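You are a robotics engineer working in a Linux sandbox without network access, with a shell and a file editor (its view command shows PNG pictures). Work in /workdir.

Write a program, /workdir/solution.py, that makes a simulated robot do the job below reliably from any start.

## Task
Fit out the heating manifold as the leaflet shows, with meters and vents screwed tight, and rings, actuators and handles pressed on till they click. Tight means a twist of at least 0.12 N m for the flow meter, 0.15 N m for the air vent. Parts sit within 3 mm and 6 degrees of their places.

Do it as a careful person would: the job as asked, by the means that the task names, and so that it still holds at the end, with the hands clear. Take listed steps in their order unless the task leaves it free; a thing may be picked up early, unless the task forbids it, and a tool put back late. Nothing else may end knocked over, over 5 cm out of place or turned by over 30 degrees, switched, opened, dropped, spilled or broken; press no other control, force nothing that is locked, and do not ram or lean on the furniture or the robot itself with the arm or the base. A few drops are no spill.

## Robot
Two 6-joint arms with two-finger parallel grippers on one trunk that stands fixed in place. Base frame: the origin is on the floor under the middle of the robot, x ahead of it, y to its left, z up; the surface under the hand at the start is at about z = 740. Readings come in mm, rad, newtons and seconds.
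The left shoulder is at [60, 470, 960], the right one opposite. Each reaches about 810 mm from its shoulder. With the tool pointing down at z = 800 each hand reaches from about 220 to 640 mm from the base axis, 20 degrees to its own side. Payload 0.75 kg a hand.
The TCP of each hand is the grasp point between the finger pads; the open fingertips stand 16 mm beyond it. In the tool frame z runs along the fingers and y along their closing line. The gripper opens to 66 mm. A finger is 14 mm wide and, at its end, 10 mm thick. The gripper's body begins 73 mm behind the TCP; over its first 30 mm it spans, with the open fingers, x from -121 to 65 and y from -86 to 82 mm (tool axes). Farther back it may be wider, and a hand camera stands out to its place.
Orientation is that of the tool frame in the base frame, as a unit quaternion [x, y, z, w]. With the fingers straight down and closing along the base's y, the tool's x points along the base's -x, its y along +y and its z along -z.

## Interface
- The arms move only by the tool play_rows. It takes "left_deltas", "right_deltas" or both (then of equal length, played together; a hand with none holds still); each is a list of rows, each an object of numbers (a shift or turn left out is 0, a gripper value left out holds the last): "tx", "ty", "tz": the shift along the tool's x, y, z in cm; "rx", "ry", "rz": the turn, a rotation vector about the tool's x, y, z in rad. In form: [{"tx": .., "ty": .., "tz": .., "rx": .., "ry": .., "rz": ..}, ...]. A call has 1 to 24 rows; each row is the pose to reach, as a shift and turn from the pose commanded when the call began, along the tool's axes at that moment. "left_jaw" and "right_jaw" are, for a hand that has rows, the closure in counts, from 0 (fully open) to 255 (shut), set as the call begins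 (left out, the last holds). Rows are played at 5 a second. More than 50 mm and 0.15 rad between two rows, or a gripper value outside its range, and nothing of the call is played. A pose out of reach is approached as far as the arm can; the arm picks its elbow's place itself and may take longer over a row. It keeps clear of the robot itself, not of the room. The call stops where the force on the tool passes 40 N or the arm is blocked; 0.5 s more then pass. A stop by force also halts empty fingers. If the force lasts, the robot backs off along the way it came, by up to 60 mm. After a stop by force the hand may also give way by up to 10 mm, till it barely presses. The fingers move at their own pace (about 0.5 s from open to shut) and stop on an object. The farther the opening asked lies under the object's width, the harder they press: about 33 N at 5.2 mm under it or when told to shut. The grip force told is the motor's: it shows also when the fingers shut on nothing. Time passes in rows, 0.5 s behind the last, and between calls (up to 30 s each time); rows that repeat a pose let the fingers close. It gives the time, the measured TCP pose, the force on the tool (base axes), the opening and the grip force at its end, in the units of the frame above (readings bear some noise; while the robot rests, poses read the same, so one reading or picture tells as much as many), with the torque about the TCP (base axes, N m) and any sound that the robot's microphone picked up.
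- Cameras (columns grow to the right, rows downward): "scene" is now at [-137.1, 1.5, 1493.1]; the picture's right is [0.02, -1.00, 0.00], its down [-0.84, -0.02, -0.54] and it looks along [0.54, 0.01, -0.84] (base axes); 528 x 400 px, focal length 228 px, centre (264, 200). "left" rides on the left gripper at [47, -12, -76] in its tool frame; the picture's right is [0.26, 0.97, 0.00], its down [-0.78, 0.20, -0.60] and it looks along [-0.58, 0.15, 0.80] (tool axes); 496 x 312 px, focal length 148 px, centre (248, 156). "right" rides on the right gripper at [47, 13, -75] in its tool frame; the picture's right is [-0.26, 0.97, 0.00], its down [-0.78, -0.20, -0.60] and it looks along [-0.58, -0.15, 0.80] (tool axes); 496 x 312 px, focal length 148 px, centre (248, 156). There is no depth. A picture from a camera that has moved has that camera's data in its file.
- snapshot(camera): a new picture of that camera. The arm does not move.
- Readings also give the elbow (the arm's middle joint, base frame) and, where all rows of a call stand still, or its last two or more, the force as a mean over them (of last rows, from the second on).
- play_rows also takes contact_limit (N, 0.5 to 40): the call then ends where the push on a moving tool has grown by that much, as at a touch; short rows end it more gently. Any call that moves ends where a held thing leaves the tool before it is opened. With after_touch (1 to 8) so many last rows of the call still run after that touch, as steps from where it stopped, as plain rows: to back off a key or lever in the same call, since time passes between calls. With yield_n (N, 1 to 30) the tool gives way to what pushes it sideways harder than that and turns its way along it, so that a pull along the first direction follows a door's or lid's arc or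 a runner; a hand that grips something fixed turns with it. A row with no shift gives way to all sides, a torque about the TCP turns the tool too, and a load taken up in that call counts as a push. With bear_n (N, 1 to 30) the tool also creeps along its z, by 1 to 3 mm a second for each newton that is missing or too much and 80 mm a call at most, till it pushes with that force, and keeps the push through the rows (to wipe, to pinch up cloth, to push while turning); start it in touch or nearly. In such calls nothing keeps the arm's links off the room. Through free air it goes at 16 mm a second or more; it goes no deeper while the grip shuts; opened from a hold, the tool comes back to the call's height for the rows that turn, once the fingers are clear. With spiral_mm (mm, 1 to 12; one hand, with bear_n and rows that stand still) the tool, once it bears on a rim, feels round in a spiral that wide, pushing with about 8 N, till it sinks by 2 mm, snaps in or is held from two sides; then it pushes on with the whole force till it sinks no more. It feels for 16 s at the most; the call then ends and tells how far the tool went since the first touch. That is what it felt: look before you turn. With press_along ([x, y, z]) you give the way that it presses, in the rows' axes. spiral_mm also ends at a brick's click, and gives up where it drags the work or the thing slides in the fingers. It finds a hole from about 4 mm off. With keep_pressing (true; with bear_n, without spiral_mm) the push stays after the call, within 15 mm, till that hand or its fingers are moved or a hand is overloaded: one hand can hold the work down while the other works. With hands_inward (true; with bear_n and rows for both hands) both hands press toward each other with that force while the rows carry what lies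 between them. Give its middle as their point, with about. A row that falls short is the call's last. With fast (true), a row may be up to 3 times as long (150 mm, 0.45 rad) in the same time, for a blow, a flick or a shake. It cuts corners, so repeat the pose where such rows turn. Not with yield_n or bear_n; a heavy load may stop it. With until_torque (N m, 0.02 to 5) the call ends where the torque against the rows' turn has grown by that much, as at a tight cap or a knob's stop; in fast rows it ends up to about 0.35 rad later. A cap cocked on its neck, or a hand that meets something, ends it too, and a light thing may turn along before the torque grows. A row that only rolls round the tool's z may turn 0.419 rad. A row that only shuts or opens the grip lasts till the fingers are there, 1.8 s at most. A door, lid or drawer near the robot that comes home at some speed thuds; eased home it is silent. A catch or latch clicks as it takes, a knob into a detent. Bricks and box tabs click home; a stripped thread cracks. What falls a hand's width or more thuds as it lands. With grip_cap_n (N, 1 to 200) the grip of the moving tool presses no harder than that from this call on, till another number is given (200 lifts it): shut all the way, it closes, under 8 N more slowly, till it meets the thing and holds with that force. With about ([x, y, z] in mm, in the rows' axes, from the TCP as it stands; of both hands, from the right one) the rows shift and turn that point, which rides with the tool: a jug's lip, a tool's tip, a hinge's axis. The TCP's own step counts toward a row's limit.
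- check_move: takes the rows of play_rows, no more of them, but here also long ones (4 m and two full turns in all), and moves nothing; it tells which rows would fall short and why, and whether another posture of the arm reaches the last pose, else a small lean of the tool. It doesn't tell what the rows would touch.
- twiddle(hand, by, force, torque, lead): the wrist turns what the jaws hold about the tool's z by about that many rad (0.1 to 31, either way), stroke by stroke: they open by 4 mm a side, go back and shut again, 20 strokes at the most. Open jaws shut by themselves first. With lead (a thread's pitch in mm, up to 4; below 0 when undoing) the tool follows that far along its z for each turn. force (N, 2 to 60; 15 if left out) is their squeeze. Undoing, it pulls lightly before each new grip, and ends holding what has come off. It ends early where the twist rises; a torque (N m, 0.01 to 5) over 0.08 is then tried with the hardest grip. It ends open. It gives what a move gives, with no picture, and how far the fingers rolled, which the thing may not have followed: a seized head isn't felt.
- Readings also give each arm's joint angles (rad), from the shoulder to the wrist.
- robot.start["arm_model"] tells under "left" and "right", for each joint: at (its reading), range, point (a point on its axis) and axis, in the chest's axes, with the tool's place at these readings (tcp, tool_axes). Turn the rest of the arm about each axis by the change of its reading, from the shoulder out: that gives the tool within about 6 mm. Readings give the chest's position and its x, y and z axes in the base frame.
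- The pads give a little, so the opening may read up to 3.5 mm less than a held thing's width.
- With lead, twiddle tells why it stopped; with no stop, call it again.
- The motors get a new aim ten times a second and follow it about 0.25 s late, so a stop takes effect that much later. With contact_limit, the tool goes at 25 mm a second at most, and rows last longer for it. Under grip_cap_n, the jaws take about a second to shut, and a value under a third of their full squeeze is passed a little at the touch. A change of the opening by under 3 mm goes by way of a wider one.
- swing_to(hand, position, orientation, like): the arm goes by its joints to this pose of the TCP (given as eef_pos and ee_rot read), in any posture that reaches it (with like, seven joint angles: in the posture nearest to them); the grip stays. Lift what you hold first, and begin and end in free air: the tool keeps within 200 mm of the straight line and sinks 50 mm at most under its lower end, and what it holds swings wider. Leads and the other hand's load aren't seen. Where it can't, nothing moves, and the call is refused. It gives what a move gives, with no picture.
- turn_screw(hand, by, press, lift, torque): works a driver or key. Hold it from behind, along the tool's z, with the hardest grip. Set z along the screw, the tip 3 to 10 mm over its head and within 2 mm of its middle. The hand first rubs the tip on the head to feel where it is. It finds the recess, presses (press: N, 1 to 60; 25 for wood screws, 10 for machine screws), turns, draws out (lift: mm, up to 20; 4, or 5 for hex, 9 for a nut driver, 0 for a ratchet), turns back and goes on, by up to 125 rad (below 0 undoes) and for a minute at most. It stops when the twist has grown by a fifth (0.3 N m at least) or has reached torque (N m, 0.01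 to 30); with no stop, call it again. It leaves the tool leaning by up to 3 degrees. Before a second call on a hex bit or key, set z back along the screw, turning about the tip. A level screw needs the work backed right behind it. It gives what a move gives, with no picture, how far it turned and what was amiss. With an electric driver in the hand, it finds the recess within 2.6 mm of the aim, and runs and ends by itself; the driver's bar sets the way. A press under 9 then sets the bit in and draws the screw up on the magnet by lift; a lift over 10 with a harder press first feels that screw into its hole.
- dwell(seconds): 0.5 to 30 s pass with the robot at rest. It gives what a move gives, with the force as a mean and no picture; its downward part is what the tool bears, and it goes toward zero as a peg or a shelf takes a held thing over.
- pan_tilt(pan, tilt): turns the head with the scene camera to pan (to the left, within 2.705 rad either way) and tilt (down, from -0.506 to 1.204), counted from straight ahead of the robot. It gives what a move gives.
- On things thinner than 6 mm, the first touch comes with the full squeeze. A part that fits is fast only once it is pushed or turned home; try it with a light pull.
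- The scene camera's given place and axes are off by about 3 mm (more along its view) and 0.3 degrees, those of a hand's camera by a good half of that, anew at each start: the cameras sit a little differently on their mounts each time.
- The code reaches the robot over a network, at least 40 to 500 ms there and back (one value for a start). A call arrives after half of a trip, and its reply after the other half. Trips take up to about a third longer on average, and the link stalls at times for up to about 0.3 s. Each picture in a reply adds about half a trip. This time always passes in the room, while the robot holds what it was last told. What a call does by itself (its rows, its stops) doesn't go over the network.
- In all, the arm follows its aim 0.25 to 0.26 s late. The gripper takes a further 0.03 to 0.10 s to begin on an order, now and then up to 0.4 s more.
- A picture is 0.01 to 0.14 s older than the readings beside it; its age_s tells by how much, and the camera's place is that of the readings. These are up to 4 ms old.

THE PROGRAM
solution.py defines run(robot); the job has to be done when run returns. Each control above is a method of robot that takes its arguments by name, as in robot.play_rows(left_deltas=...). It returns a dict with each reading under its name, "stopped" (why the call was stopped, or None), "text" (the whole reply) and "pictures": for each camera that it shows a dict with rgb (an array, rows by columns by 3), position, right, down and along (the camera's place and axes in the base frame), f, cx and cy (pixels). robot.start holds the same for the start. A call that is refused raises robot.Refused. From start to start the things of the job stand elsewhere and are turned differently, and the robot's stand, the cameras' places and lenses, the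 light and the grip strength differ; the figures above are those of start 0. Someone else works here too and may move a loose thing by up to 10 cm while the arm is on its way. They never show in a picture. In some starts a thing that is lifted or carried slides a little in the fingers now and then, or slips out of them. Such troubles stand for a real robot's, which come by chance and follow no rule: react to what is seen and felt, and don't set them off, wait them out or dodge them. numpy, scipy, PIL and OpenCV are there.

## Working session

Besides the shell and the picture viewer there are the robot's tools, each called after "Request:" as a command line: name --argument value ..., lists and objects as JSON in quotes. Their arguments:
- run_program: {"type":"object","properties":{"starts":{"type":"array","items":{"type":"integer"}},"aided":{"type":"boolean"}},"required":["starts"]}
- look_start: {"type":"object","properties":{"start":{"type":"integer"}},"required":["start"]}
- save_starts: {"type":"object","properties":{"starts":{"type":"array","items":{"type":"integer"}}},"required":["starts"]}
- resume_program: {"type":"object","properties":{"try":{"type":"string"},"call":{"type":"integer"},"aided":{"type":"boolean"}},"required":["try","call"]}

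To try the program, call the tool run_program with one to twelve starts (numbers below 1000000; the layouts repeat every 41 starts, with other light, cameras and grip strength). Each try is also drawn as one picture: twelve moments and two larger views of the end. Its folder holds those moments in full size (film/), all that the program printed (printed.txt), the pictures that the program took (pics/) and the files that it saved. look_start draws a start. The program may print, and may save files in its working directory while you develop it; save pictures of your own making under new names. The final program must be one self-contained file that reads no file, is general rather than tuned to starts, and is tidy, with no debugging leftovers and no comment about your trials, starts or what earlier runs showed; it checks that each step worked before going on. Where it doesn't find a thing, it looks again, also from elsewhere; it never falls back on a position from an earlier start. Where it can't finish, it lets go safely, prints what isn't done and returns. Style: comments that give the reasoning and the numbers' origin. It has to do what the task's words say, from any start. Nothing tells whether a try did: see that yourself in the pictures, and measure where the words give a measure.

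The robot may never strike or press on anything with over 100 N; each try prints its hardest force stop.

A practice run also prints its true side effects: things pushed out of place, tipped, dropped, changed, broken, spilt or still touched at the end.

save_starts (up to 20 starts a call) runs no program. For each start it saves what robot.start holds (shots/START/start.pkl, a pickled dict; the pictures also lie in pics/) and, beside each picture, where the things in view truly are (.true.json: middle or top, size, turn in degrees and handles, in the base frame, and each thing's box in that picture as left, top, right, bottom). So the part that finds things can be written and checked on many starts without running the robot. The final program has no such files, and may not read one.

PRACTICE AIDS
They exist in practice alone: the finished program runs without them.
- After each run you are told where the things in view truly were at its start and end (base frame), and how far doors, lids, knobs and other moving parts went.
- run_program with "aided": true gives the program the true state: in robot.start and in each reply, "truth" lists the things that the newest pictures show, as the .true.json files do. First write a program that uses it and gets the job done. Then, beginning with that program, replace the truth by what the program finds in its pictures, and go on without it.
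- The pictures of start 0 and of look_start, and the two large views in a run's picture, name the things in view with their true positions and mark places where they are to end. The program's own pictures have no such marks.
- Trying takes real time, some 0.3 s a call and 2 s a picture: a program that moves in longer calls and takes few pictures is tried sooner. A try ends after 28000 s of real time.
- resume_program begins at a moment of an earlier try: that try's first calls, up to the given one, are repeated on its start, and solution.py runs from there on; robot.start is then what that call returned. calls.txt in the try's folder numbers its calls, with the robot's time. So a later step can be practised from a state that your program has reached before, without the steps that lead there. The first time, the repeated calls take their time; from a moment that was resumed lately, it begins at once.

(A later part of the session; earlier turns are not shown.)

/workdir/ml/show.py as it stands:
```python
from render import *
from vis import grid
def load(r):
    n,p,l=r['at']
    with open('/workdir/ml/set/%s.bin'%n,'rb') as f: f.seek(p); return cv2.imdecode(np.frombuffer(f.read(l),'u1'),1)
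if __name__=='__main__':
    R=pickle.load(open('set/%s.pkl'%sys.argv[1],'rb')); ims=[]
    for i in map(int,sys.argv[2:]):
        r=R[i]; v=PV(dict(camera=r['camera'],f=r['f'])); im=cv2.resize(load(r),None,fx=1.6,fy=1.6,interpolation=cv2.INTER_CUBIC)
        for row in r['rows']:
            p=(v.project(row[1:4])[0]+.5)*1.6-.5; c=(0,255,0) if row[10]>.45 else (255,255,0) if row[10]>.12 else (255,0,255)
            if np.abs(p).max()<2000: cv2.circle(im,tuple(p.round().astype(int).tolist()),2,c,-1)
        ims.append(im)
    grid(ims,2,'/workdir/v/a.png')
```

```bash
cd /workdir; cat src/a_base.py src/b_arm.py
```

```text
import base64
import zlib

import cv2
import numpy as np
from scipy.optimize import least_squares
from scipy.spatial.transform import Rotation

# Lengths are in mm, angles in rad, forces in N, all in the base frame.
TABLE_Z = 740.0
EX, EY, EZ = np.eye(3)
DEG = np.pi / 180


class Trouble(Exception):
    """A step did not work out; whoever catches this looks again and tries anew."""


def note(*words):
    """Reports progress."""
    print(*words)


# ---------------------------------------------------------------- geometry

def unit(v):
    v = np.asarray(v, float)
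    return v / np.maximum(np.linalg.norm(v, axis=-1, keepdims=True), 1e-12)


def norm(v):
    return np.linalg.norm(v, axis=-1)


def turn(rotvec):
    """Rotation matrices from rotation vectors."""
    return Rotation.from_rotvec(rotvec).as_matrix()


def rotvec(matrix):
    return Rotation.from_matrix(matrix).as_rotvec()


def angle(a, b):
    """The angle between two directions."""
    return np.arctan2(norm(np.cross(a, b)), np.sum(np.multiply(a, b), -1))


def swing(a, b):
    """The least rotation that takes direction a to direction b."""
    axis = np.cross(a, b)
    return turn(unit(axis if norm(axis) > 1e-9 else square_to(a)) * angle(a, b))


def square_to(a):
    """Some direction at right angles to a."""
    return unit(np.cross(a, EX if abs(a[0]) < 0.7 else EY))


def heading(azimuth):
    return np.stack([np.cos(azimuth), np.sin(azimuth), np.zeros_like(azimuth)], -1)


def pose(position=0.0, rotation=np.eye(3)):
    """4 x 4 poses from positions and rotation matrices; either may be a stack."""
    position, rotation = np.asarray(position, float), np.asarray(rotation)
    t = np.zeros(np.broadcast_shapes(position.shape[:-1], rotation.shape[:-2]) + (4, 4))
    t[..., :3, :3], t[..., :3, 3], t[..., 3, 3] = rotation, position, 1
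    return t


def inverse(t):
    back = np.swapaxes(t[..., :3, :3], -1, -2)
    return pose(-(back @ t[..., :3, 3:])[..., 0], back)


def apply(t, points):
    return np.asarray(points) @ np.swapaxes(t[..., :3, :3], -1, -2) + t[..., None, :3, 3]


def shifted(t, shift):
    return pose(t[..., :3, 3] + shift, t[..., :3, :3])


def tool_pose(position, along, closing):
    """The pose of a tool whose fingers point along one direction and close along the other."""
    z, y = np.broadcast_arrays(unit(along), closing)
    x = unit(np.cross(y, z))
    return pose(position, np.stack([x, np.cross(z, x), z], -1))


def pointing_down(position, yaw=0.0, lean=(0.0, 0.0)):
    """Fingers down, the hand's camera looking toward yaw; lean tips the fingers toward x and y."""
    t = tool_pose(position, -EZ, heading(yaw + np.pi / 2))
    return pose(position, turn([lean[1], -lean[0], 0]) @ t[:3, :3])


def between(a, b, fractions):
    """Poses on the straight way from pose a to pose b."""
    s = np.asarray(fractions, float)[:, None]
    return pose(a[:3, 3] + s * (b[:3, 3] - a[:3, 3]),
                a[:3, :3] @ turn(s * rotvec(a[:3, :3].T @ b[:3, :3])))


def apart(a, b):
    """Distance and angle between poses."""
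    trace = np.sum(a[..., :3, :3] * b[..., :3, :3], (-1, -2))
    return norm(a[..., :3, 3] - b[..., :3, 3]), np.arccos(np.clip((trace - 1) / 2, -1, 1))
from a_base import *  # DEV

# ---------------------------------------------------------------- the arms

# Link lengths, read off robot.start["arm_model"].
UPPER_ARM = np.array([60.0, 0.0, 300.0])
FOREARM = 300.0
WRIST_TO_TCP = 199.7
MOVING_JOINTS = [0, 1, 3, 4, 5, 6]     # the third of the seven readings is always 0
JOINT_LOW = np.array([-2.9, -1.7, 0.30, -2.9, -1.75, -2.95])
JOINT_HIGH = np.array([2.9, 1.19, 3.0, 2.9, 2.15, 2.95])

# Measured with free moves all over the table: a joint ends SAG rad per N m of gravity torque past
# its command, and STICTION rad short of it in the direction in which it last moved.
SAG = np.array([0.0, 3.2, 2.5, 15.0, 12.0, 0.0]) * 1e-3
STICTION = np.array([3.3, 12.0, 8.0, 3.0, 2.0, 6.0]) * 1e-3

FULL_OPENING = 66.0

# Spread of an arm's unknowns from start to start: joint zeros (rad), tilt of its foot (rad),
# shift of its foot (mm), shift (mm) and turn (rad) of its camera on the mount.
CALIBRATION_SPREAD = np.array([0.02] * 3 + [0.035] * 3 + [0.01] * 2 + [1.5] * 3 + [1.5] * 3 + [0.004] * 3)


def spin(axis, angles):
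    """Rotation matrices about the y axis (1) or the z axis (2)."""
    c, s = np.cos(angles), np.sin(angles)
    i, j = (2, 0) if axis == 1 else (0, 1)
    r = np.zeros(np.shape(angles) + (3, 3))
    r[..., axis, axis], r[..., i, i], r[..., j, j], r[..., j, i], r[..., i, j] = 1, c, c, s, -s
    return r


class Kinematics:
    """One arm's geometry: as the robot reckons it ("nominal") and as it truly is."""

    def __init__(self, side, shoulder, mount):
        self.sign = 1.0 if side == "right" else -1.0     # the left arm's roll joints are mirrored
        self.shoulder = np.asarray(shoulder, float)
        self.mount = mount                               # the camera's given pose in the tool frame
        self.calibrate(np.zeros(len(CALIBRATION_SPREAD)))

    def calibrate(self, unknowns):
        self.unknowns = unknowns
        self.zeros = unknowns[:6]
        tilt = turn([*unknowns[6:8], 0])
        self.foot = pose(self.shoulder + unknowns[8:11] - tilt @ self.shoulder, tilt)
        self.true_mount = pose(self.mount[:3, 3] + unknowns[11:14], turn(unknowns[14:17]) @ self.mount[:3, :3])

    def links(self, q):
        """Nominal elbow, wrist and tool pose."""
        q = np.asarray(q)
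        upper = spin(2, self.sign * q[..., 0]) @ spin(1, q[..., 1])
        elbow = self.shoulder + upper @ UPPER_ARM
        fore = upper @ spin(1, q[..., 2])
        wrist = elbow + FOREARM * fore[..., 2]
        tool = fore @ spin(2, self.sign * q[..., 3]) @ spin(1, q[..., 4]) @ spin(2, self.sign * q[..., 5])
        return elbow, wrist, pose(wrist + WRIST_TO_TCP * tool[..., 2], tool)

    def nominal(self, q):
        return self.links(q)[2]

    def nominal_joints(self, t):
        """Joint angles (elbow up, wrist bent down) for nominal poses; NaN out of reach."""
        w = t[..., :3, 3] - WRIST_TO_TCP * t[..., :3, 2] - self.shoulder
        upper, crook = norm(UPPER_ARM), np.arctan2(UPPER_ARM[0], UPPER_ARM[2])
        cosine = (np.sum(w * w, -1) - upper ** 2 - FOREARM ** 2) / (2 * upper * FOREARM)
        bend = np.arccos(np.where(np.abs(cosine) <= 1, cosine, np.nan))
        waist = np.arctan2(w[..., 1], w[..., 0])
        shoulder = (np.arctan2(norm(w[..., :2]), w[..., 2]) - crook
                    - np.arctan2(FOREARM * np.sin(bend), upper + FOREARM * np.cos(bend)))
        m = np.swapaxes(spin(2, waist) @ spin(1, shoulder + bend + crook), -1, -2) @ t[..., :3, :3]
        return np.stack([self.sign * waist, shoulder, bend + crook,
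                         self.sign * np.arctan2(m[..., 1, 2], m[..., 0, 2]),
                         np.arccos(np.clip(m[..., 2, 2], -1, 1)),
                         self.sign * np.arctan2(m[..., 2, 1], -m[..., 2, 0])], -1)

    def true(self, q):
        """Where the tool truly is at these readings."""
        return self.foot @ self.nominal(q + self.zeros)

    def joints(self, t):
        """The readings at which the tool truly has these poses."""
        return self.nominal_joints(inverse(self.foot) @ t) - self.zeros

    def reaches(self, t):
        """Whether poses lie in the joints' ranges, away from the wrist's straight (singular) posture."""
        q = self.joints(t)
        return np.all((q >= JOINT_LOW) & (q <= JOINT_HIGH), -1) & (q[..., 4] > 0.25)

    def camera(self, q):
        """Where the hand's camera truly is at these readings."""
        return self.true(q) @ self.true_mount

    def sharpen(self, q, t, angle_spread=6e-4):
        """Joint readings are coarse (steps of 1.5 mrad); the nominal pose t read with them (to 0.1 mm) refines them."""
        poses = self.nominal(q + np.vstack([np.zeros(6), 1e-5 * np.eye(6)]))
        misses = np.hstack([(poses[:, :3, 3] - t[:3, 3]) / 0.1, rotvec(poses[:, :3, :3] @ t[:3, :3].T) / angle_spread])
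        slope = (misses[1:] - misses[0]) / 1e-5
        return q - np.linalg.solve(slope @ slope.T + np.eye(6) / 6e-4 ** 2, slope @ misses[0])

    def sag(self, q):
        """How far gravity pulls the joints past their commands (link masses of about 0.8, 0.5, 0.9 kg)."""
        elbow, wrist, tool = self.links(q)
        hand = wrist + 80 * tool[..., :3, 2]
        upper, fore = self.shoulder + 0.7 * (elbow - self.shoulder), elbow + 0.43 * (wrist - elbow)
        pitch = heading(self.sign * np.asarray(q)[..., 0] + np.pi / 2)
        roll = unit(wrist - elbow)

        def torque(axis, pivot, *masses):
            return sum(np.sum(np.cross(at - pivot, -9.81e-3 * kg * EZ) * axis, -1) for kg, at in masses)

        shoulder = torque(pitch, self.shoulder, (0.8, upper), (0.5, fore), (0.9, hand))
        return SAG * np.stack([0 * shoulder, shoulder, torque(pitch, elbow, (0.5, fore), (0.9, hand)),
                               torque(self.sign * roll, wrist, (0.9, hand)),
                               torque(unit(np.cross(roll, tool[..., :3, 2])), wrist, (0.9, hand)), 0 * shoulder], -1)


def given_camera(picture):
    axes = np.array([picture["right"], picture["down"], picture["along"]]).T
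    return pose(picture["position"], Rotation.from_matrix(axes).as_matrix())


def given_tool(reply, side):
    return pose(reply[side + "_eef_pos"], Rotation.from_quat(reply[side + "_ee_rot"]).as_matrix())


class View:
    """A hand camera's picture with the readings that place it."""

    def __init__(self, arm, picture):
        self.arm, self.opening = arm, arm.opening
        self.rgb = np.asarray(picture["rgb"])
        self.f = picture["f"]
        self.centre = np.array([picture["cx"], picture["cy"]]) - 0.5     # pixel centres lie at whole numbers
        self.q = arm.sharpen(arm.q, given_camera(picture) @ inverse(arm.mount), 1e-4)
        self.place()

    def place(self):
        self.camera = self.arm.camera(self.q)
        self.tool = self.arm.true(self.q)
        self.eye = self.camera[:3, 3]

    def project(self, points):
        """Pixels and depths of points."""
        local = (np.asarray(points) - self.eye) @ self.camera[:3, :3]
        depth = local[..., 2]
        return local[..., :2] / np.maximum(depth, 1e-3)[..., None] * self.f + self.centre, depth

    def rays(self, pixels):
        xy = (np.asarray(pixels) - self.centre) / self.f
        return unit(np.concatenate([xy, np.ones_like(xy[..., :1])], -1) @ self.camera[:3, :3].T)


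class Arm(Kinematics):
    """Moves one arm to true poses, making up for its sag and friction."""

    def __init__(self, robot, side):
        chest = np.array(robot.start["chest position"]).round()
        super().__init__(side, chest + robot.start["arm_model"][side]["point"][1],
                         inverse(given_tool(robot.start, side)) @ given_camera(robot.start["pictures"][side]))
        self.robot, self.side = robot, side
        self.jaw = 0
        self.read(robot.start)
        self.forget_command()

    def read(self, reply):
        self.reply = reply
        self.opening = reply[self.side + "_width"]
        self.squeeze = reply[self.side + "_finger_force"]
        self.force = np.array(reply[self.side + "_ft_force"])
        self.moment = np.array(reply[self.side + "_moment"])
        self.q = self.sharpen(np.array(reply[self.side + "_joint angles"])[MOVING_JOINTS], given_tool(reply, self.side))
        return reply

    @property
    def tool(self):
        return self.true(self.q)

    def forget_command(self):
        """After a stop the command is unknown; take the one that would hold the arm where it is."""
        self.command = self.q - self.sag(self.q)
        self.command_known = False

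    def look(self):
        return View(self, self.robot.snapshot(camera=self.side)["pictures"][self.side])

    def swing(self, q):
        """Goes by the joints, in free air. This is the only absolute order, so it also fixes the command."""
        command = q - self.sag(q) + STICTION * np.tanh((q - self.q) / 0.01)
        t = self.nominal(command)
        self.read(self.robot.swing_to(hand=self.side, position=t[:3, 3].tolist(),
                                      orientation=Rotation.from_matrix(t[:3, :3]).as_quat().tolist(),
                                      like=np.insert(command, 2, 0).tolist()))
        self.command, self.command_known = command, True
        if self.reply["stopped"]:
            self.forget_command()
            raise Trouble("a swing was stopped: %s" % self.reply["stopped"])

    def rows(self, commands, **options):
        """Plays joint commands as one call."""
        distance, rotation = apart(self.nominal(self.command), self.nominal(commands[0]))
        count = int(max(distance / 40, rotation / 0.12)) + 1     # the lead for friction lengthens the first row
        commands = np.vstack([np.linspace(self.command, commands[0], count + 1)[1:], commands[1:]])
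        steps = inverse(self.nominal(self.command)) @ self.nominal(commands)
        rows = [dict(zip(("tx", "ty", "tz", "rx", "ry", "rz"), (*(t[:3, 3] / 10).tolist(), *rotvec(t[:3, :3]).tolist())))
                for t in steps]
        self.read(self.robot.play_rows(**{self.side + "_deltas": rows, self.side + "_jaw": self.jaw}, **options))
        self.command = commands[-1]
        if self.reply["stopped"] or "bear_n" in options:
            self.forget_command()
        return self.reply

    def follow(self, path, **options):
        """Takes the joints through a path of readings; returns why it was stopped, or None."""
        if not self.command_known:
            self.swing(self.q)
        path = np.asarray(path)
        lead = STICTION * np.tanh(np.diff(np.vstack([self.q, path]), axis=0) / 0.001)
        commands = path - self.sag(path) + lead
        # 20 rows of 0.13 rad keep a call's whole turn under half a turn.
        for first in range(0, len(commands), 20):
            if self.rows(commands[first:first + 20], **options)["stopped"]:
                return self.reply["stopped"]
        return None

    def line(self, goal, step=25.0):
        """Joint readings on the straight way to a pose, at most step mm and 0.1 rad apart."""
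        distance, rotation = apart(self.tool, goal)
        count = max(1, int(np.ceil(max(distance / step, rotation / 0.1))))
        return self.joints(between(self.tool, goal, np.arange(1, count + 1) / count))

    def move(self, goal, step=25.0, **options):
        path = self.line(goal, step)
        if np.isnan(path).any():
            raise Trouble("a pose is out of reach")
        return self.follow(path, **options)

    def stay(self, count=1, **options):
        return self.rows(np.tile(self.command, (count, 1)), **options)

    def grip(self, opening, **options):
        self.jaw = int(round(np.clip(255 * (1 - opening / FULL_OPENING), 0, 255)))
        self.stay(**options)
```

```bash
cd /workdir; cat src/c_calib.py src/e_net.py dev.py ex.py
```

```text
from b_arm import *  # DEV

# ---------------------------------------------------------------- calibration on the table's cloth
#
# The readings are off by some mm and degrees, anew at each start. The cloth is flat and mottled, so
# two pictures of the same spot tell how far their cameras are off against each other. Some thousand
# such pairs fix each arm's joint zeros, foot and camera mount.

PLAN_CORNER = np.array([880.0, 700.0])     # far left corner of the plan view
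PLAN_SHAPE = (440, 940)
PLAN_STEP = 1.5                            # mm a pixel
PATCH = 14                                 # half a patch's side, in plan pixels


def cloth_mask(rgb):
    """Pixels of the cloth, which stays green under any of the room's colour casts."""
    r, g, b = cv2.split(cv2.GaussianBlur(rgb.astype(np.float32), (0, 0), 0.8) + 1)
    green = (g > 1.08 * r) & (g < 2.4 * r) & (g > 0.95 * b) & (g < 1.8 * b) & (g > 30) & (g < 250)
    return cv2.erode(green.astype(np.uint8), np.ones((5, 5))).astype(np.float32)


def plan_points(cells):
    """Table points at (row, column) cells of the plan view."""
    xy = PLAN_CORNER - PLAN_STEP * np.asarray(cells)
    return np.concatenate([xy, np.full_like(xy[..., :1], TABLE_Z)], -1)


def cloth_plan(view):
    """The cloth's mottle as seen from straight above, and where the picture shows it."""
    points = plan_points(np.moveaxis(np.indices(PLAN_SHAPE), 0, -1))
    mask = cloth_mask(view.rgb)
    light = np.log(view.rgb.sum(2, dtype=np.float32) + 3)
    plan = cv2.remap(np.dstack([light * mask, mask]), view.project(points)[0].astype(np.float32), None, cv2.INTER_CUBIC)
    # The mottle is 2 to 7 mm in size; shadows are coarser, the camera's grain is finer.
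    fine, coarse = (cv2.GaussianBlur(plan, (0, 0), mm / PLAN_STEP) for mm in (2, 7))
    mottle = fine[..., 0] / np.maximum(fine[..., 1], 1e-3) - coarse[..., 0] / np.maximum(coarse[..., 1], 1e-3)
    seen = (plan[..., 1] > 0.95) & (norm(points[..., :2] - view.eye[:2]) < 1.6 * (view.eye[2] - TABLE_Z))
    return np.clip(mottle, -0.04, 0.04) * seen, cv2.blur(seen.astype(np.float32), (2 * PATCH + 1,) * 2)


def cloth_matches(views, search):
    """Rows of (view, other view, pixel, other pixel) that show the same spot of cloth."""
    plans = [cloth_plan(view) for view in views]
    reach, found = PATCH + search, []
    for i, (mottle, cover) in enumerate(plans):
        for r, c in np.argwhere(cover[reach:-reach:20, reach:-reach:20] > 0.8) * 20 + reach:
            patch = mottle[r - PATCH:r + PATCH + 1, c - PATCH:c + PATCH + 1]
            others = [j % len(views) for j in range(i + 1, i + len(views)) if plans[j % len(views)][1][r, c] > 0.6]
            for j in others[::len(others) // 5 + 1]:
                score = cv2.matchTemplate(plans[j][0][r - reach:r + reach + 1, c - reach:c + reach + 1],
                                          patch, cv2.TM_CCORR_NORMED)
                _, best, _, (u, v) = cv2.minMaxLoc(score)
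                if best > 0.55 and 0 < min(u, v) and max(u, v) < 2 * search:
                    cell = [r - search + v + peak_offset(score[v - 1:v + 2, u]),
                            c - search + u + peak_offset(score[v, u - 1:u + 2])]
                    found.append([i, j, *views[i].project(plan_points([r, c]))[0],
                                  *views[j].project(plan_points(cell))[0]])
    return np.array(found).reshape(-1, 6)


def peak_offset(three):
    """Where a parabola through three samples has its top."""
    return (three[2] - three[0]) / max(2 * (2 * three[1] - three[0] - three[2]), 1e-6)


def calibrate(arms, views):
    """Fits the arms' unknowns to the pictures; returns the number of agreeing pairs and their median miss."""
    size = len(CALIBRATION_SPREAD)
    q = np.array([v.q for v in views])
    owner = np.array([arms.index(v.arm) for v in views])
    x = np.concatenate([arm.unknowns / CALIBRATION_SPREAD for arm in arms])
    for search, scales in ((32, (8.0, 2.0)), (8, (1.0,)), (4, (0.7,))):
        matches = cloth_matches(views, search)
        if len(matches) < 200:
            return 0, np.inf
        matches = matches[::len(matches) // 4000 + 1]
        index = matches[:, :2].astype(int)
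        xy = (matches[:, 2:].reshape(-1, 2, 2) - views[0].centre) / np.array([v.f for v in views])[index][..., None]
        rays = np.concatenate([xy, np.ones_like(xy[..., :1])], -1)[..., None]

        def misses(x):
            cameras = np.empty((len(views), 4, 4))
            for k, arm in enumerate(arms):
                arm.calibrate(x[k * size:(k + 1) * size] * CALIBRATION_SPREAD)
                cameras[owner == k] = arm.camera(q[owner == k])
            eye, ray = cameras[index, :3, 3], (cameras[index, :3, :3] @ rays)[..., 0]
            spot = eye[..., :2] + ray[..., :2] * (TABLE_Z - eye[..., 2:]) / ray[..., 2:]
            return spot[:, 0] - spot[:, 1]

        for scale in np.repeat(scales, 3):
            # Reweighting sheds false matches. Pairs share their pictures' errors, so they count for
            # about a tenth of what their number would say.
            weight = 0.3 / scale / np.sqrt(1 + (norm(misses(x)) / scale) ** 2)[:, None] ** 2
            x = least_squares(lambda x: np.concatenate([(misses(x) * weight).ravel(), x]), x, max_nfev=2).x
        miss = norm(misses(x))
        for view in views:
            view.place()
    return int(np.sum(miss < 2)), float(np.median(miss))
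from b_arm import *  # DEV


class Chart:
    """A picture redrawn in stereographic projection about one ray.

    This projection keeps shapes, so a part looks alike anywhere in the wide picture, and the
    scale is set so that things at the expected distance get one pixel a millimetre.
    """

    def __init__(self, view, axes, distance, size):
        self.view, self.axes, self.distance = view, axes, distance
        self.middle = (np.array(size) - 1) / 2
        across, down = (np.arange(n, dtype=np.float32) for n in size)
        self.pixels = np.dstack(np.meshgrid(across, down))

    def rays(self, pixels):
        """Rays in the chart's axes, and the distance at which a millimetre takes a pixel there."""
        p = (pixels - self.middle.astype(np.float32)) / np.float32(2 * self.distance)
        stretch = 1 + p[..., :1] ** 2 + p[..., 1:] ** 2
        return np.concatenate([2 * p, 2 - stretch], -1) / stretch, self.distance * stretch[..., 0]

    def image(self):
        rays = self.rays(self.pixels)[0] @ (self.axes.T @ self.view.camera[:3, :3]).astype(np.float32)
        source = rays[..., :2] / np.maximum(rays[..., 2:], 0.05) * np.float32(self.view.f) + self.view.centre.astype(np.float32)
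        return cv2.remap(self.view.rgb, source, None, cv2.INTER_LINEAR)
import sys; sys.path.insert(0,'/workdir/src')
import pickle,time,os
from c_calib import *
np.set_printoptions(linewidth=220,suppress=True,precision=2)
def log(*a):
    with open('log.txt','a') as f: print(*a,file=f)
def extra(r): return ' '.join(l for l in r['text'].split('\n') if not l.startswith(('left_','right_','left j','right j','clock','chest','head','truth')))[:400]
class Rec:
    """logs calls"""
    def __init__(s,robot): s._r=robot; s.start=robot.start; s.Refused=robot.Refused; s.n=0; s.truth=robot.start.get('truth'); s.last=robot.start
    def __getattr__(s,k):
        f=getattr(s._r,k)
        def g(**kw):
            r=f(**kw); s.n+=1
            if 'truth' in r: s.truth=r['truth']
            if 'clock' in r: s.last=r
            with open('calls.log','a') as fl:
                o={a:(len(b) if a.endswith('deltas') else b) for a,b in kw.items() if a not in('position','orientation','like')}
                print(s.n,r.get('clock'),k,o,*((r['left_width'],r['right_width'],r['left_eef_pos'],r['right_eef_pos'],r['left_ft_force'],r['right_ft_force'],extra(r)) if 'clock' in r else ()),file=fl)
            return r
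        return g
def park(arm):
    arm.swing(arm.joints(pointing_down([330,-500*arm.sign,1060])))
def survey_poses(arm,n,seed=0,z=(940,1000)):
    rng=np.random.default_rng(seed); out=[]
    while len(out)<n:
        p=np.array([rng.uniform(300,600),rng.uniform(-450,100) if arm.sign>0 else rng.uniform(-50,400),rng.uniform(*z)])
        az=np.arctan2(p[1]-arm.shoulder[1],p[0]-60); t=rng.uniform(0,.45); a=rng.uniform(0,2*np.pi)
        T=pointing_down(p,az+rng.uniform(-2.3,2.3),(t*np.cos(a),t*np.sin(a)))
        if arm.reaches(T): out.append(T)
    q=arm.joints(np.array(out)); return q[np.argsort(q[:,5])]
def startup(robot,n=16,dwell=True):
    arms=[Arm(robot,'left'),Arm(robot,'right')]; V=[]
    park(arms[1])
    for a in arms:
        for q in survey_poses(a,n):
            a.swing(q)
            if dwell: a.read(robot.dwell(seconds=0.5))
            V.append(a.look())
        park(a)
    t=time.time(); log('calib',calibrate(arms,V),time.time()-t,[a.unknowns/CALIBRATION_SPREAD for a in arms])
    return arms,V
def vdict(v,**k): return dict(rgb=v.rgb,camera=v.camera,tool=v.tool,f=v.f,side=v.arm.side,opening=v.opening,q=v.q,**k)
class PV(View):
    def __init__(s,d): s.__dict__.update(d); s.eye=s.camera[:3,3]; s.centre=np.array([247.5,155.5])
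def save_cal(arms,name='cal.pkl'): pickle.dump([(a.shoulder,a.mount,a.unknowns) for a in arms],open(name,'wb'))
def load_cal(robot,name):
    arms=[]
    for side,(sh,m,u) in zip(('left','right'),pickle.load(open(name,'rb'))):
        a=Arm.__new__(Arm); Kinematics.__init__(a,side,sh,m); a.calibrate(u); a.robot,a.side,a.jaw=robot,side,0; a.read(robot.start); a.forget_command(); arms.append(a)
    return arms
from dev import *
G,TR=pickle.load(open('/workdir/G0.pkl','rb')); F=pickle.load(open('/workdir/F0.pkl','rb'))
def near(truth,name,xy):
    c=[t for t in truth if t['name']==name]
    return min(c,key=lambda t:norm(np.array(t['centre'][:len(xy)])-xy)) if c else None
def cen(t): return apply(G,[t['centre']])[0]
def site(u,v,h): return apply(F,[[u,v,h]])[0]
def travel(a,T,z=960):
    if a.tool[2,3]<z-5:
        for zz in np.arange(z,a.tool[2,3],-10):
            up=shifted(a.tool,EZ*(zz-a.tool[2,3]))
            if a.reaches(up): a.move(up); break
    while not a.reaches(shifted(T,EZ*max(0,z-T[2,3]))) and z>T[2,3]: z-=10
    a.swing(a.joints(shifted(T,EZ*max(0,z-T[2,3]))))
def err(a,T): return np.r_[a.tool[:3,3]-T[:3,3],rotvec(a.tool[:3,:3]@T[:3,:3].T)/DEG]
def settle(a,T,n=4,tol=.6,gain=1.0,verbose=False):
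    q=a.joints(T)
    for i in range(n):
        e=err(a,T)
        if verbose: log('  settle',i,e,'dq',(q-a.q)*1000,'cmd-q',(a.command-a.q+a.sag(q))*1000)
        if norm(e[:3])<tol and norm(e[3:])<.5: break
        a.rows((a.command+gain*(q-a.q))[None])
    return err(a,T)
def brief(r,side='right'):
    t=r['text']; return '%s | F %s M %s w %.1f g %.1f'%(r['stopped'],r[side+'_ft_force'],r[side+'_moment'],r[side+'_width'],r[side+'_finger_force'])
def extra(r): return ' '.join(l for l in r['text'].split('\n') if not l.startswith(('left_','right_','clock','chest','head','truth')))
def pick(a,p,yaw,opening=60,lean=(0,0),cap=None):
    T=pointing_down(p,yaw,lean); a.jaw=int(255*(1-opening/66)); travel(a,T); a.move(shifted(T,EZ*50)); a.move(T,step=15); nudge(a,T,1.0,3); e=err(a,T)
    a.grip(0,**({'grip_cap_n':cap} if cap else {})); log('pick',p,e,brief(a.reply,a.side),extra(a.reply)); T=a.tool; a.move(shifted(T,EZ*70)); return T
def put(a,T,opening=60):
    travel(a,T); a.move(shifted(T,EZ*20)); a.move(shifted(T,EZ*.5),step=10); a.grip(opening); a.move(shifted(a.tool,EZ*70))
def swing_any(a,T):
    a.read(a.robot.swing_to(hand=a.side,position=T[:3,3].tolist(),orientation=Rotation.from_matrix(T[:3,:3]).as_quat().tolist())); a.forget_command()
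def flipq(q):
    q=q.copy(); q[3]-=np.pi*np.sign(q[3]); q[4]*=-1; q[5]-=np.pi*np.sign(q[5]); return q
def natural(a,T):
    q=a.joints(T)+a.zeros
    return (flipq(q) if abs(q[3])>np.pi/2 else q)-a.zeros
def extra(r): return ' '.join(l for l in r['text'].split('\n') if not l.startswith(('left_','right_','left j','right j','clock','chest','head','truth')))[:400]
Fi=inverse(F)
def state(a,name,tag,foot=None):
    t=near(a.robot.truth,name,a.tool[:3,3]); r=a.reply
    log('%-12s'%tag,'tcp',apply(Fi,a.tool[None,:3,3])[0].round(1),'part',None if t is None else (apply(Fi,cen(t)[None])[0].round(1).tolist(),t['yaw'],t['tilt']),'F',a.force,'M',a.moment,'w',a.opening,'|',extra(r))
def inhand(a,name):
    a.read(a.robot.dwell(seconds=.5)); v=a.look(); t=near(a.robot.truth,name,a.tool[:3,3]); c=apply(inverse(v.tool),cen(t)[None])[0]; log('inhand',name,c,t['tilt'],t['yaw']); return c
def over(a,c,half,s,gap,yaw):
    R0=pointing_down([0,0,0],yaw)[:3,:3]
    return pose(np.array(s)+EZ*(gap+half)-R0@c,R0)
def creep(a,goal,step=3,**k): return a.move(goal,step=step,**k)
def nudge(a,T,tol=.7,n=5):
    q=a.joints(T)
    for i in range(n):
        e=err(a,T)
        if norm(e[:2])<tol and abs(e[2])<1.5 and norm(e[3:])<.6: break
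        d=q-a.q; goal=np.where(np.abs(d)>.0012,q-a.sag(q)+STICTION*np.sign(d)*.9,a.command)
        if i: goal=np.where((np.abs(d)>.0012)&(np.sign(d)==np.sign(last)),a.command+.7*d,goal)
        last=d; a.rows(np.linspace(a.command,goal,3)[1:])
    log('nudge',i,err(a,T))
def get(a,name,xy,dz,yaw,opening,lean=(0,0)):
    for k in range(4):
        a.jaw=int(255*(1-opening/66)); travel(a,pointing_down([*xy,880],yaw,lean),900); a.look(); t=near(a.robot.truth,name,xy); p=cen(t); xy=p[:2]; p[2]=t['foot_top_z'][1]+dz
        if t['tilt']>5 and t['tilt']<175: raise Trouble('fell %s'%t)
        T=pointing_down(p,yaw,lean); a.move(shifted(T,-T[:3,2]*40)); a.move(T,step=15); nudge(a,T,1.,3); a.grip(0); T=a.tool; a.move(shifted(T,EZ*40)); a.stay()
        if a.opening>5: return T
        log('slipped',name)
    raise Trouble('no grip')
def carry(a,T,z):
    for k in range(3):
        try: travel(a,T,z); return
        except Trouble as e: log(e); raise
def transfer(L,R,name,xy,dz,opening,yaw=-1.57,spot=(287,-45),lean=(0,0),lean2=(0,0),yaw2=-1.57):
    t=near(TR,name,xy); T=get(L,name,xy,dz,yaw,opening,lean); T2=pointing_down([*spot,T[2,3]-(t['foot_top_z'][0]-740)],yaw2,lean2)
    travel(L,T2,900); L.move(shifted(T2,EZ*10)); L.move(shifted(T2,-EZ*1),step=3); L.grip(opening); L.move(shifted(L.tool,EZ*70)); park(L); L.look()
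def seat(R,n,half,s,yaw,first,bear,spiral,z=960):
    travel(R,over(R,np.array([0,0,half]),half,s,30,yaw),z); c=inhand(R,n)
    T=over(R,c,half,s,5,yaw); R.move(shifted(T,EZ*10)); R.move(T,step=5); nudge(R,T); state(R,n,'above')
    creep(R,shifted(T,-EZ*(5+first))); state(R,n,'down')
    if spiral: R.stay(2,bear_n=bear,spiral_mm=spiral); state(R,n,'spiral')
    return c
def leave(R,n,w,out):
    R.swing(R.q); R.grip(w); R.move(shifted(R.tool,EZ*60)); out.append(vdict(R.look(),tag=n)); state(R,n,'clear'); log('CALL',R.robot.n)
```

```bash
cd /workdir; cat ml/net.py ml/common.py ml/fine.py
```

```text
import numpy as np
from numpy.lib.stride_tricks import as_strided
F32=np.float32
# a net is a list of layers [first, bias, second]; second None: fold f x f cells and mix
def init(spec,ncond,rng):
    P=[]; c=3
    for f,w,h,n,k in spec:
        P.append([rng.normal(0,1/np.sqrt(c*f*f),(c*f*f,w)),np.zeros((ncond,w))]); c=w
        for _ in range(n): P.append([rng.normal(0,np.sqrt(1.5/(k*w)),(k*w,h)),np.zeros((ncond,h)),rng.normal(0,.4/np.sqrt(h),(h,w))])
    P[-1][0]*=0
    return [[p.astype(F32) for p in l] for l in P]
def s2d(x,f): n,h,w,c=x.shape; return x.reshape(n,h//f,f,w//f,f*c).transpose(0,1,3,2,4).reshape(n,h//f,w//f,f*f*c)
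def d2s(x,f): n,h,w,c=x.shape; return x.reshape(n,h,w,f,c//f).transpose(0,1,3,2,4).reshape(n,h*f,w*f,c//f//f)
def cols(x):
    n,h,w,c=x.shape; p=np.zeros((n,h+2,w+2,c),F32); p[:,1:-1,1:-1]=x; s=p.strides
    return as_strided(p,(n,h,w,3,3*c),(s[0],s[1],s[2],s[1],4)).reshape(n*h*w,9*c)
def forward(P,x,cond,keep=None):
    for l in P:
        n=len(x); f=int(round(np.sqrt(len(l[0])/x.shape[3])))
        if len(l)==2: x=s2d(x,f)
        m=cols(x) if len(l)==3 and f==3 else x.reshape(-1,x.shape[3]); a=(m@l[0]).reshape(*x.shape[:3],-1); a+=(cond@l[1])[:,None,None]
        if len(l)==3: np.maximum(a,0,out=a)
        if keep is not None: keep.append((x,a,f))
        x=a if len(l)==2 else x+(a.reshape(-1,a.shape[3])@l[2]).reshape(x.shape)
    return x
def backward(P,keep,cond,g,G):
    for i in range(len(P)-1,-1,-1):
        l=P[i]; x,a,f=keep.pop(); n=len(x); w=x.shape[3]; h=a.shape[3]; xf=x.reshape(-1,w); g=g.reshape(len(xf),-1)
        if len(l)==3: af=a.reshape(-1,h); G[i][2]+=af.T@g; d=g@l[2].T; d*=af>0
        else: d=g
        G[i][1]+=cond.T@(np.ones(len(d)//n,F32)@d.reshape(n,-1,h))
        if len(l)==3 and f==3:
            c=cols(d.reshape(a.shape)); G[i][0]+=(xf.T@c).reshape(w,9,h)[:,::-1].transpose(1,0,2).reshape(9*w,h); g+=c@l[0].reshape(9,w,h)[::-1].transpose(0,2,1).reshape(9*h,w)
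        else:
            G[i][0]+=xf.T@d
            if len(l)==3: g+=d@l[0].T
            elif i: g=d2s((d@l[0].T).reshape(x.shape),f)
import os; os.environ['OMP_NUM_THREADS']=os.environ['OPENBLAS_NUM_THREADS']='1'
from show import *
import net,glob,multiprocessing as mp
from collections import defaultdict
cv2.setNumThreads(1)
_g={}
def chart_image(rgb,cam,f,axes,dist,n):
    if n not in _g: a=np.arange(n,dtype=F32)-F32((n-1)/2); u,v=np.meshgrid(a,a); _g[n]=np.stack([u.ravel(),v.ravel(),np.ones(n*n,F32),(u*u+v*v).ravel()])
    M=((cam[:3,:3].T@axes)[:,[0,1,2,2]]*[1/dist,1/dist,1,-1/(4*dist*dist)]).astype(F32); r=M@_g[n]; z=F32(f)/np.maximum(r[2],F32(.05))
    return cv2.remap(rgb,(r[0]*z+F32(247.5)).reshape(n,n),(r[1]*z+F32(155.5)).reshape(n,n),cv2.INTER_LINEAR)
_r=np.random.default_rng(5); LUTS=[(np.clip((np.arange(256)[:,None]/255)**np.exp(_r.normal(0,.1))*np.exp(_r.normal(0,.12)+_r.normal(0,.03,3)),0,1)*4-1.8).reshape(256,1,3).astype(F32) for _ in range(500)]
SATS=[(s*np.eye(3)+(1-s)/3).astype(F32) for s in np.exp(_r.normal(0,.13,50))]
def colour(im,rng,aug=True):
    if not aug: return im.astype(F32)*F32(4/255)-F32(1.8)
    u=rng.random(4)
    if u[0]<.1: im=cv2.GaussianBlur(im,(0,0),.5+6*u[0])
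    x=cv2.LUT(im,LUTS[int(u[1]*500)]); return cv2.transform(x,SATS[int(u[3]*50)]) if u[2]<.4 else x
def ns(G):
    X=G/(np.linalg.norm(G)+1e-9); t=X.shape[0]>X.shape[1]; X=X.T if t else X
    for _ in range(5): A=X@X.T; X=3.4445*X+(-4.775*A+2.0315*A@A)@X
    return X.T if t else X
def views(buf,P0):
    a=np.frombuffer(buf,F32); o=0; out=[]
    for l in P0:
        out.append([])
        for p in l: out[-1].append(a[o:o+p.size].reshape(p.shape)); o+=p.size
    return out
def sets(val):
    R,Rv=[],[]
    for f in sorted(glob.glob('/workdir/ml/set/*.pkl')): (Rv if os.path.basename(f)[:-4] in val.split(',') else R).extend(pickle.load(open(f,'rb')))
    return R,Rv
def args(**d):
    import argparse; ap=argparse.ArgumentParser(); ap.add_argument('out'); ap.add_argument('--init')
    for k,v in dict(dict(steps=2000,lr=2e-3,wd=.03,every=500,val='S116,S117',runw=1.,warm=150),**d).items(): ap.add_argument('--'+k,type=type(v),default=v)
    return ap.parse_args()
def fit(A,P0,make_step,report,tie=None):
    """make_step(rng) gives a function that adds one batch's gradient"""
    n=sum(p.size for l in P0 for p in l); print(n,'weights',flush=True); ctx=mp.get_context('fork'); pb=ctx.RawArray('f',n); gb=[ctx.RawArray('f',n) for _ in range(2)]; bar=ctx.Barrier(2); P=views(pb,P0); GG=[views(g,P0) for g in gb]
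    for l,m in zip(P,P0):
        for p,q in zip(l,m): p[...]=q
    def worker(me):
        one=make_step(np.random.default_rng([me,int(time.time())])); S=defaultdict(float); t0=time.time(); mine=[(i,j) for i in range(len(P)) for j in range(len(P[i])) if i%2==me]
        M={k:np.zeros_like(P[k[0]][k[1]]) for k in mine}; V={k:np.zeros_like(M[k]) for k in mine}; flat=np.frombuffer(gb[me],F32)
        for step in range(1,A.steps+1):
            flat[:]=0; one(P,GG[me],S); bar.wait(); lr=A.lr*min(step/A.warm,1,(1-step/(A.steps+1))/.8+.003)
            for i,j in mine:
                g=GG[0][i][j]+GG[1][i][j]; p=P[i][j]; m=M[i,j]; v=V[i,j]
                if not np.isfinite(g).all(): continue
                if tie: g=tie(i,j,g)
                if j!=1 and i<len(P)-1: m*=F32(.95); m+=g; p*=F32(1-lr*A.wd); p-=F32(lr*.2*np.sqrt(max(g.shape)))*ns(g+F32(.95)*m)
                else: m+=F32(.1)*(g-m); v+=F32(.005)*(g*g-v); p-=F32(lr*(1.5 if j==1 else .3))*m/(np.sqrt(v/F32(1-.995**step))+F32(1e-3))
                if tie and step%50==0: p[...]=tie(i,j,p)
            bar.wait()
            if me==0 and (step%A.every==0 or step==A.steps): print(step,int(time.time()-t0),report(P,S),flush=True); S.clear(); pickle.dump([[p.copy() for p in l] for l in P],open(A.out,'wb'))
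    ctx.Process(target=worker,args=(1,),daemon=True).start(); worker(0)
"""the net that corrects a guessed pose"""
from common import *
ZOOM=np.array([.76,1.6,1.5,.88,.8,1.15,1.02,1.02,1.25,1.3,1.5,1.5,1.0,1.0,1.3,.6,.7]); N=64; NK=17
SPEC=((4,32,48,2,9),(2,56,64,2,9),(2,48,96,1,9),(4,144,192,2,1),(1,14,0,0,1)); NCOND=NK*3+4
CW=np.array([1.3,1,1.3,.9,1.2,1.4,1.,1.,1.3,.5,.9,1.,1.2,.5,.07,.04,.4])
def cross(a,b): return a[:,[1,2,0]]*b[:,[2,0,1]]-a[:,[2,0,1]]*b[:,[1,2,0]]
def dot(a,b): return (a*b).sum(1,keepdims=True)
def rot(a,r): t=np.sqrt(dot(r,r))+1e-9; k=r/t; return a*np.cos(t)+cross(k,a)*np.sin(t)+k*dot(k,a)*(1-np.cos(t))
def canon(k,eye,c,a,w,flip):
    """chart axes (n,3,3 columns), distance and condition"""
    z=unit(c-eye); rg=norm(c-eye); hd=((k==6)|(k==7))[:,None]
    a=np.where((k==1)[:,None]&(dot(a,z)>0),-a,a); y=np.where(hd,cross(z,w),-(a-z*dot(a,z))); y=unit(y+1e-6*cross(z,np.array([[.3,.5,.8]]))); y=np.where(dot(y,a)>0,-y,y); x=cross(y,z)*flip[:,None]
    w=np.where(dot(w,x)<0,-w,w); A=np.stack([x,y,z],2); la=np.einsum('ni,nij->nj',a,A); lw=np.einsum('ni,nij->nj',w,A)*hd
    cond=np.zeros((len(k),NCOND),F32); i=np.arange(len(k)); cond[i,k]=1; cond[i,NK+k]=la[:,1]; cond[i,2*NK+k]=la[:,2]; cond[:,-4]=la[:,0]; cond[:,-3]=lw[:,0]; cond[:,-2]=lw[:,2]; cond[:,-1]=100/rg-.6
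    return A,rg*ZOOM[k],cond,la,lw
def weights(rows,rg):
    k=rows[:,0].astype(int); return CW[k]*(rows[:,10]>.35)*(rg<450)*np.where(rg>300,.25,1)*np.where((rg<125)&(k<9),3.5,1)*np.where(rows[:,11]>1.5,rows[:,11],1)*((k>8)|(rows[:,4]==rows[:,4])|(rows[:,7]==rows[:,7]))
def samples(r,rgb,rng,n,aug=True,level=None):
    rows=r['rows'].astype(float); eye=r['camera'][:3,3]; d=rows[:,1:4]-eye; RG=norm(d); w=weights(rows,RG)
    if w.sum()==0: return []
    n=min(n,int(w.sum()*1.2)+2); i=rng.choice(len(w),n,p=w/w.sum()); k=rows[i,0].astype(int); c=rows[i,1:4]; a=rows[i,4:7]; l=rows[i,7:10]; rg=RG[i]; z=unit(d[i]); hd=(k==6)|(k==7)
    a=np.where((k==1)[:,None],l,a); a=np.where(((k>8)&(k<16))[:,None],EZ,a); a=np.where(((k==12)|(k==13))[:,None],r.get('bar',-EY),a); w=np.where(hd[:,None],l,EX)
    u=rng.random(n) if level is None else np.full(n,level); lv=(u>.5).astype(int)+(u>.82); land=(k>8)&(k<16)
    e=rng.normal(size=(n,3))*(np.array([1.1,2.6,4.5])[lv]/np.minimum(ZOOM[k],1.2))[:,None]; c0=eye+unit(c+e-eye)*(rg*np.exp(rng.normal(size=n)*np.array([.02,.05,.09])[lv]))[:,None]
    t=rng.normal(size=(n,3))*np.where(land,.03,np.array([.055,.17,.42])[lv])[:,None]; wild=(u>.93)&~land&(k<16); t[wild]=unit(t[wild])*rng.uniform(.5,3.14,(wild.sum(),1)); t=np.where((wild&hd)[:,None],w*rng.uniform(-3.14,3.14,(n,1))+.25*t/3,t); a0,w0=rot(a,t),rot(w,t)
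    seen=np.ones(n); neg=np.flatnonzero(rng.random(n)<(.16 if level is None else 0))
    for j in neg:
        m=rng.random(); k[j]=kk=rng.integers(NK) if m<.8 else k[j]
        if m>.4: zz=unit(np.r_[(rng.uniform([0,0],[496,312])-[247.5,155.5])/r['f'],1])@r['camera'][:3,:3].T if m<.8 else unit(z[j]+rng.normal(size=3)*22/rg[j]); c0[j]=eye+zz*(np.clip((eye[2]-rng.uniform(750,860))/max(-zz[2],.3),80,450) if m<.8 and m>.45 else rng.uniform(75,110) if m<.45 else rg[j])
        same=(rows[:,0]==kk)&(rows[:,10]>.05); zz=unit(c0[j]-eye); bad=same.any() and (norm(d[same]-(d[same]@zz)[:,None]*zz)<14/min(ZOOM[kk],1)).any()
        b=c0[j]-r['board']; seen[j]=-1 if bad or (kk>14 and not -520<b[1]<400) else 0; a0[j]=EZ if rng.random()<.5 or 8<kk<16 else unit(rng.normal(size=3)); w0[j]=unit(np.cross(a0[j],rng.normal(size=3)))
    A,dist,cond,la,lw=canon(k,eye,c0,a0,w0,rng.choice([-1,1],n)); loc=lambda v:np.einsum('ni,nij->nj',v,A); l=loc(z); ta,tw=loc(a),loc(w)
    ta=np.where((k==1)[:,None]&(dot(ta,la)<0),-ta,ta); tw=np.where(dot(tw,lw)<0,-tw,tw); T=np.zeros((n,13),F32); T[:,0]=seen; T[:,1:3]=2*dist[:,None]*l[:,:2]/np.maximum(1+l[:,2:],.01)/4; T[:,3]=np.log(rg/norm(c0-eye))*12; T[:,4:7]=(ta-la)*4; T[:,7:10]=(tw-lw)*4*hd[:,None]
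    T[:,10]=k; T[:,11]=np.where(k>8,2,rows[i,11]!=float(F32(1.001))); T[:,12]=rg
    return [(colour(chart_image(rgb,r['camera'],r['f'],A[j],dist[j],N),rng,aug),cond[j],T[j]) for j in range(n) if seen[j]>=0]
# outputs: 0 seen, 1:3 shift (4 px), 3 log range (1/12), 4:7 axis (1/4), 7:10 wing (1/4), 10:14 log spreads (shift, range, axis across, axis along)
GROUPS=((slice(1,3),.06,1.),(slice(3,4),.04,.8),(slice(4,6),.03,.8),(slice(6,7),.04,.6))
def loss(o,T,S):
    o=o.reshape(len(T),-1); g=np.zeros_like(o); seen=T[:,0]; p=1/(1+np.exp(-np.clip(o[:,0],-20,20))); g[:,0]=(p-seen)*np.where(seen>0,1,3)*3; k=T[:,10]; part=((k<9)|(k==16))*seen; e=o[:,:10]-T[:,:10]; E=[]
    S['fn']+=((p<.5)*seen).sum(); S['fp']+=((p>.5)*(1-seen)).sum(); S['pos']+=seen.sum(); S['neg']+=(1-seen).sum()+1e-9
    for j,(sl,fl,w) in enumerate(GROUPS):
        m=(seen if j<2 else part)*np.where(k>13,.4,1); d=np.sqrt((e[:,sl]**2).sum(1)+(fl*.5)**2); sg=np.exp(np.clip(o[:,10+j]-1.5,-6,2)); wt=m*w/(sg+fl)**.7; g[:,sl]=e[:,sl]*(wt/d)[:,None]; g[:,10+j]=m*np.clip(1-d/sg,-3,1)*.35; E.append(d)
        if j==2: d=np.sqrt((e[:,7:10]**2).sum(1)+.0004); g[:,7:10]=e[:,7:10]*(wt*((k==6)|(k==7))/d)[:,None]
    S.setdefault('E',[]).append(np.c_[T[:,10:13],E[0]*4/ZOOM[k.astype(int)],E[1]/12*100,E[2]/4*57,E[3]/4*57][seen>0])
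    return g.reshape(len(T),1,1,-1)
def fmt(S):
    E=np.vstack(S['E']); o='fn %.3f fp %.3f'%(S['fn']/S['pos'],S['fp']/S['neg'])
    for tag,m in(('R',E[:,1]==1),('S',(E[:,1]==0)&(E[:,2]>125)),('H',(E[:,1]<2)&(E[:,2]<125)),('M',(E[:,1]==2)&(E[:,0]<14))): o+=' |%s %.2f %.1f%%'%(tag,*np.median(E[m,3:5],0))+(' %.1f %.1f'%tuple(np.median(E[m,5:],0)) if tag!='M' else '')
    return o
def batch(b): return (np.stack([c[j] for c in b]) for j in range(3))
if __name__=='__main__':
    A=args(batch=64,every=1000); R,Rv=sets(A.val); pw=np.array([A.runw if r['at'][0][0]=='R' else 1. for r in R]); pw/=pw.sum(); rng=np.random.default_rng(0); val=[]
    for r in [Rv[i] for i in rng.integers(len(Rv),size=400)]: val+=[(np.round((c[0]+1.8)*255/4).astype('u1'),*c[1:]) for c in samples(r,load(r),rng,5,False,.6)]
    def make_step(rng):
        buf=[]; order=[]
        def one(P,G,S):
            for _ in range(A.batch//16):
                while len(buf)<500:
                    if not order: order.extend(rng.choice(len(R),2000,p=pw))
                    r=R[order.pop()]; buf.extend(samples(r,load(r),rng,12))
                b=[]
                for j in rng.integers(480,size=16): buf[j],buf[-1]=buf[-1],buf[j]; b.append(buf.pop())
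                x,c,T=batch(b); keep=[]; net.backward(P,keep,c,loss(net.forward(P,x,c,keep),T,S),G)
        return one
    def report(P,S):
        Sv=defaultdict(float); Sv['neg']=1
        for j in range(0,len(val),16): x,c,T=batch(val[j:j+16]); loss(net.forward(P,colour(x,0,False),c),T,Sv)
        return fmt(S)+'  VAL '+fmt(Sv)[18:]
    print(len(R),'pictures'); fit(A,pickle.load(open(A.init,'rb')) if A.init else net.init(SPEC,NCOND,rng),make_step,report)
```

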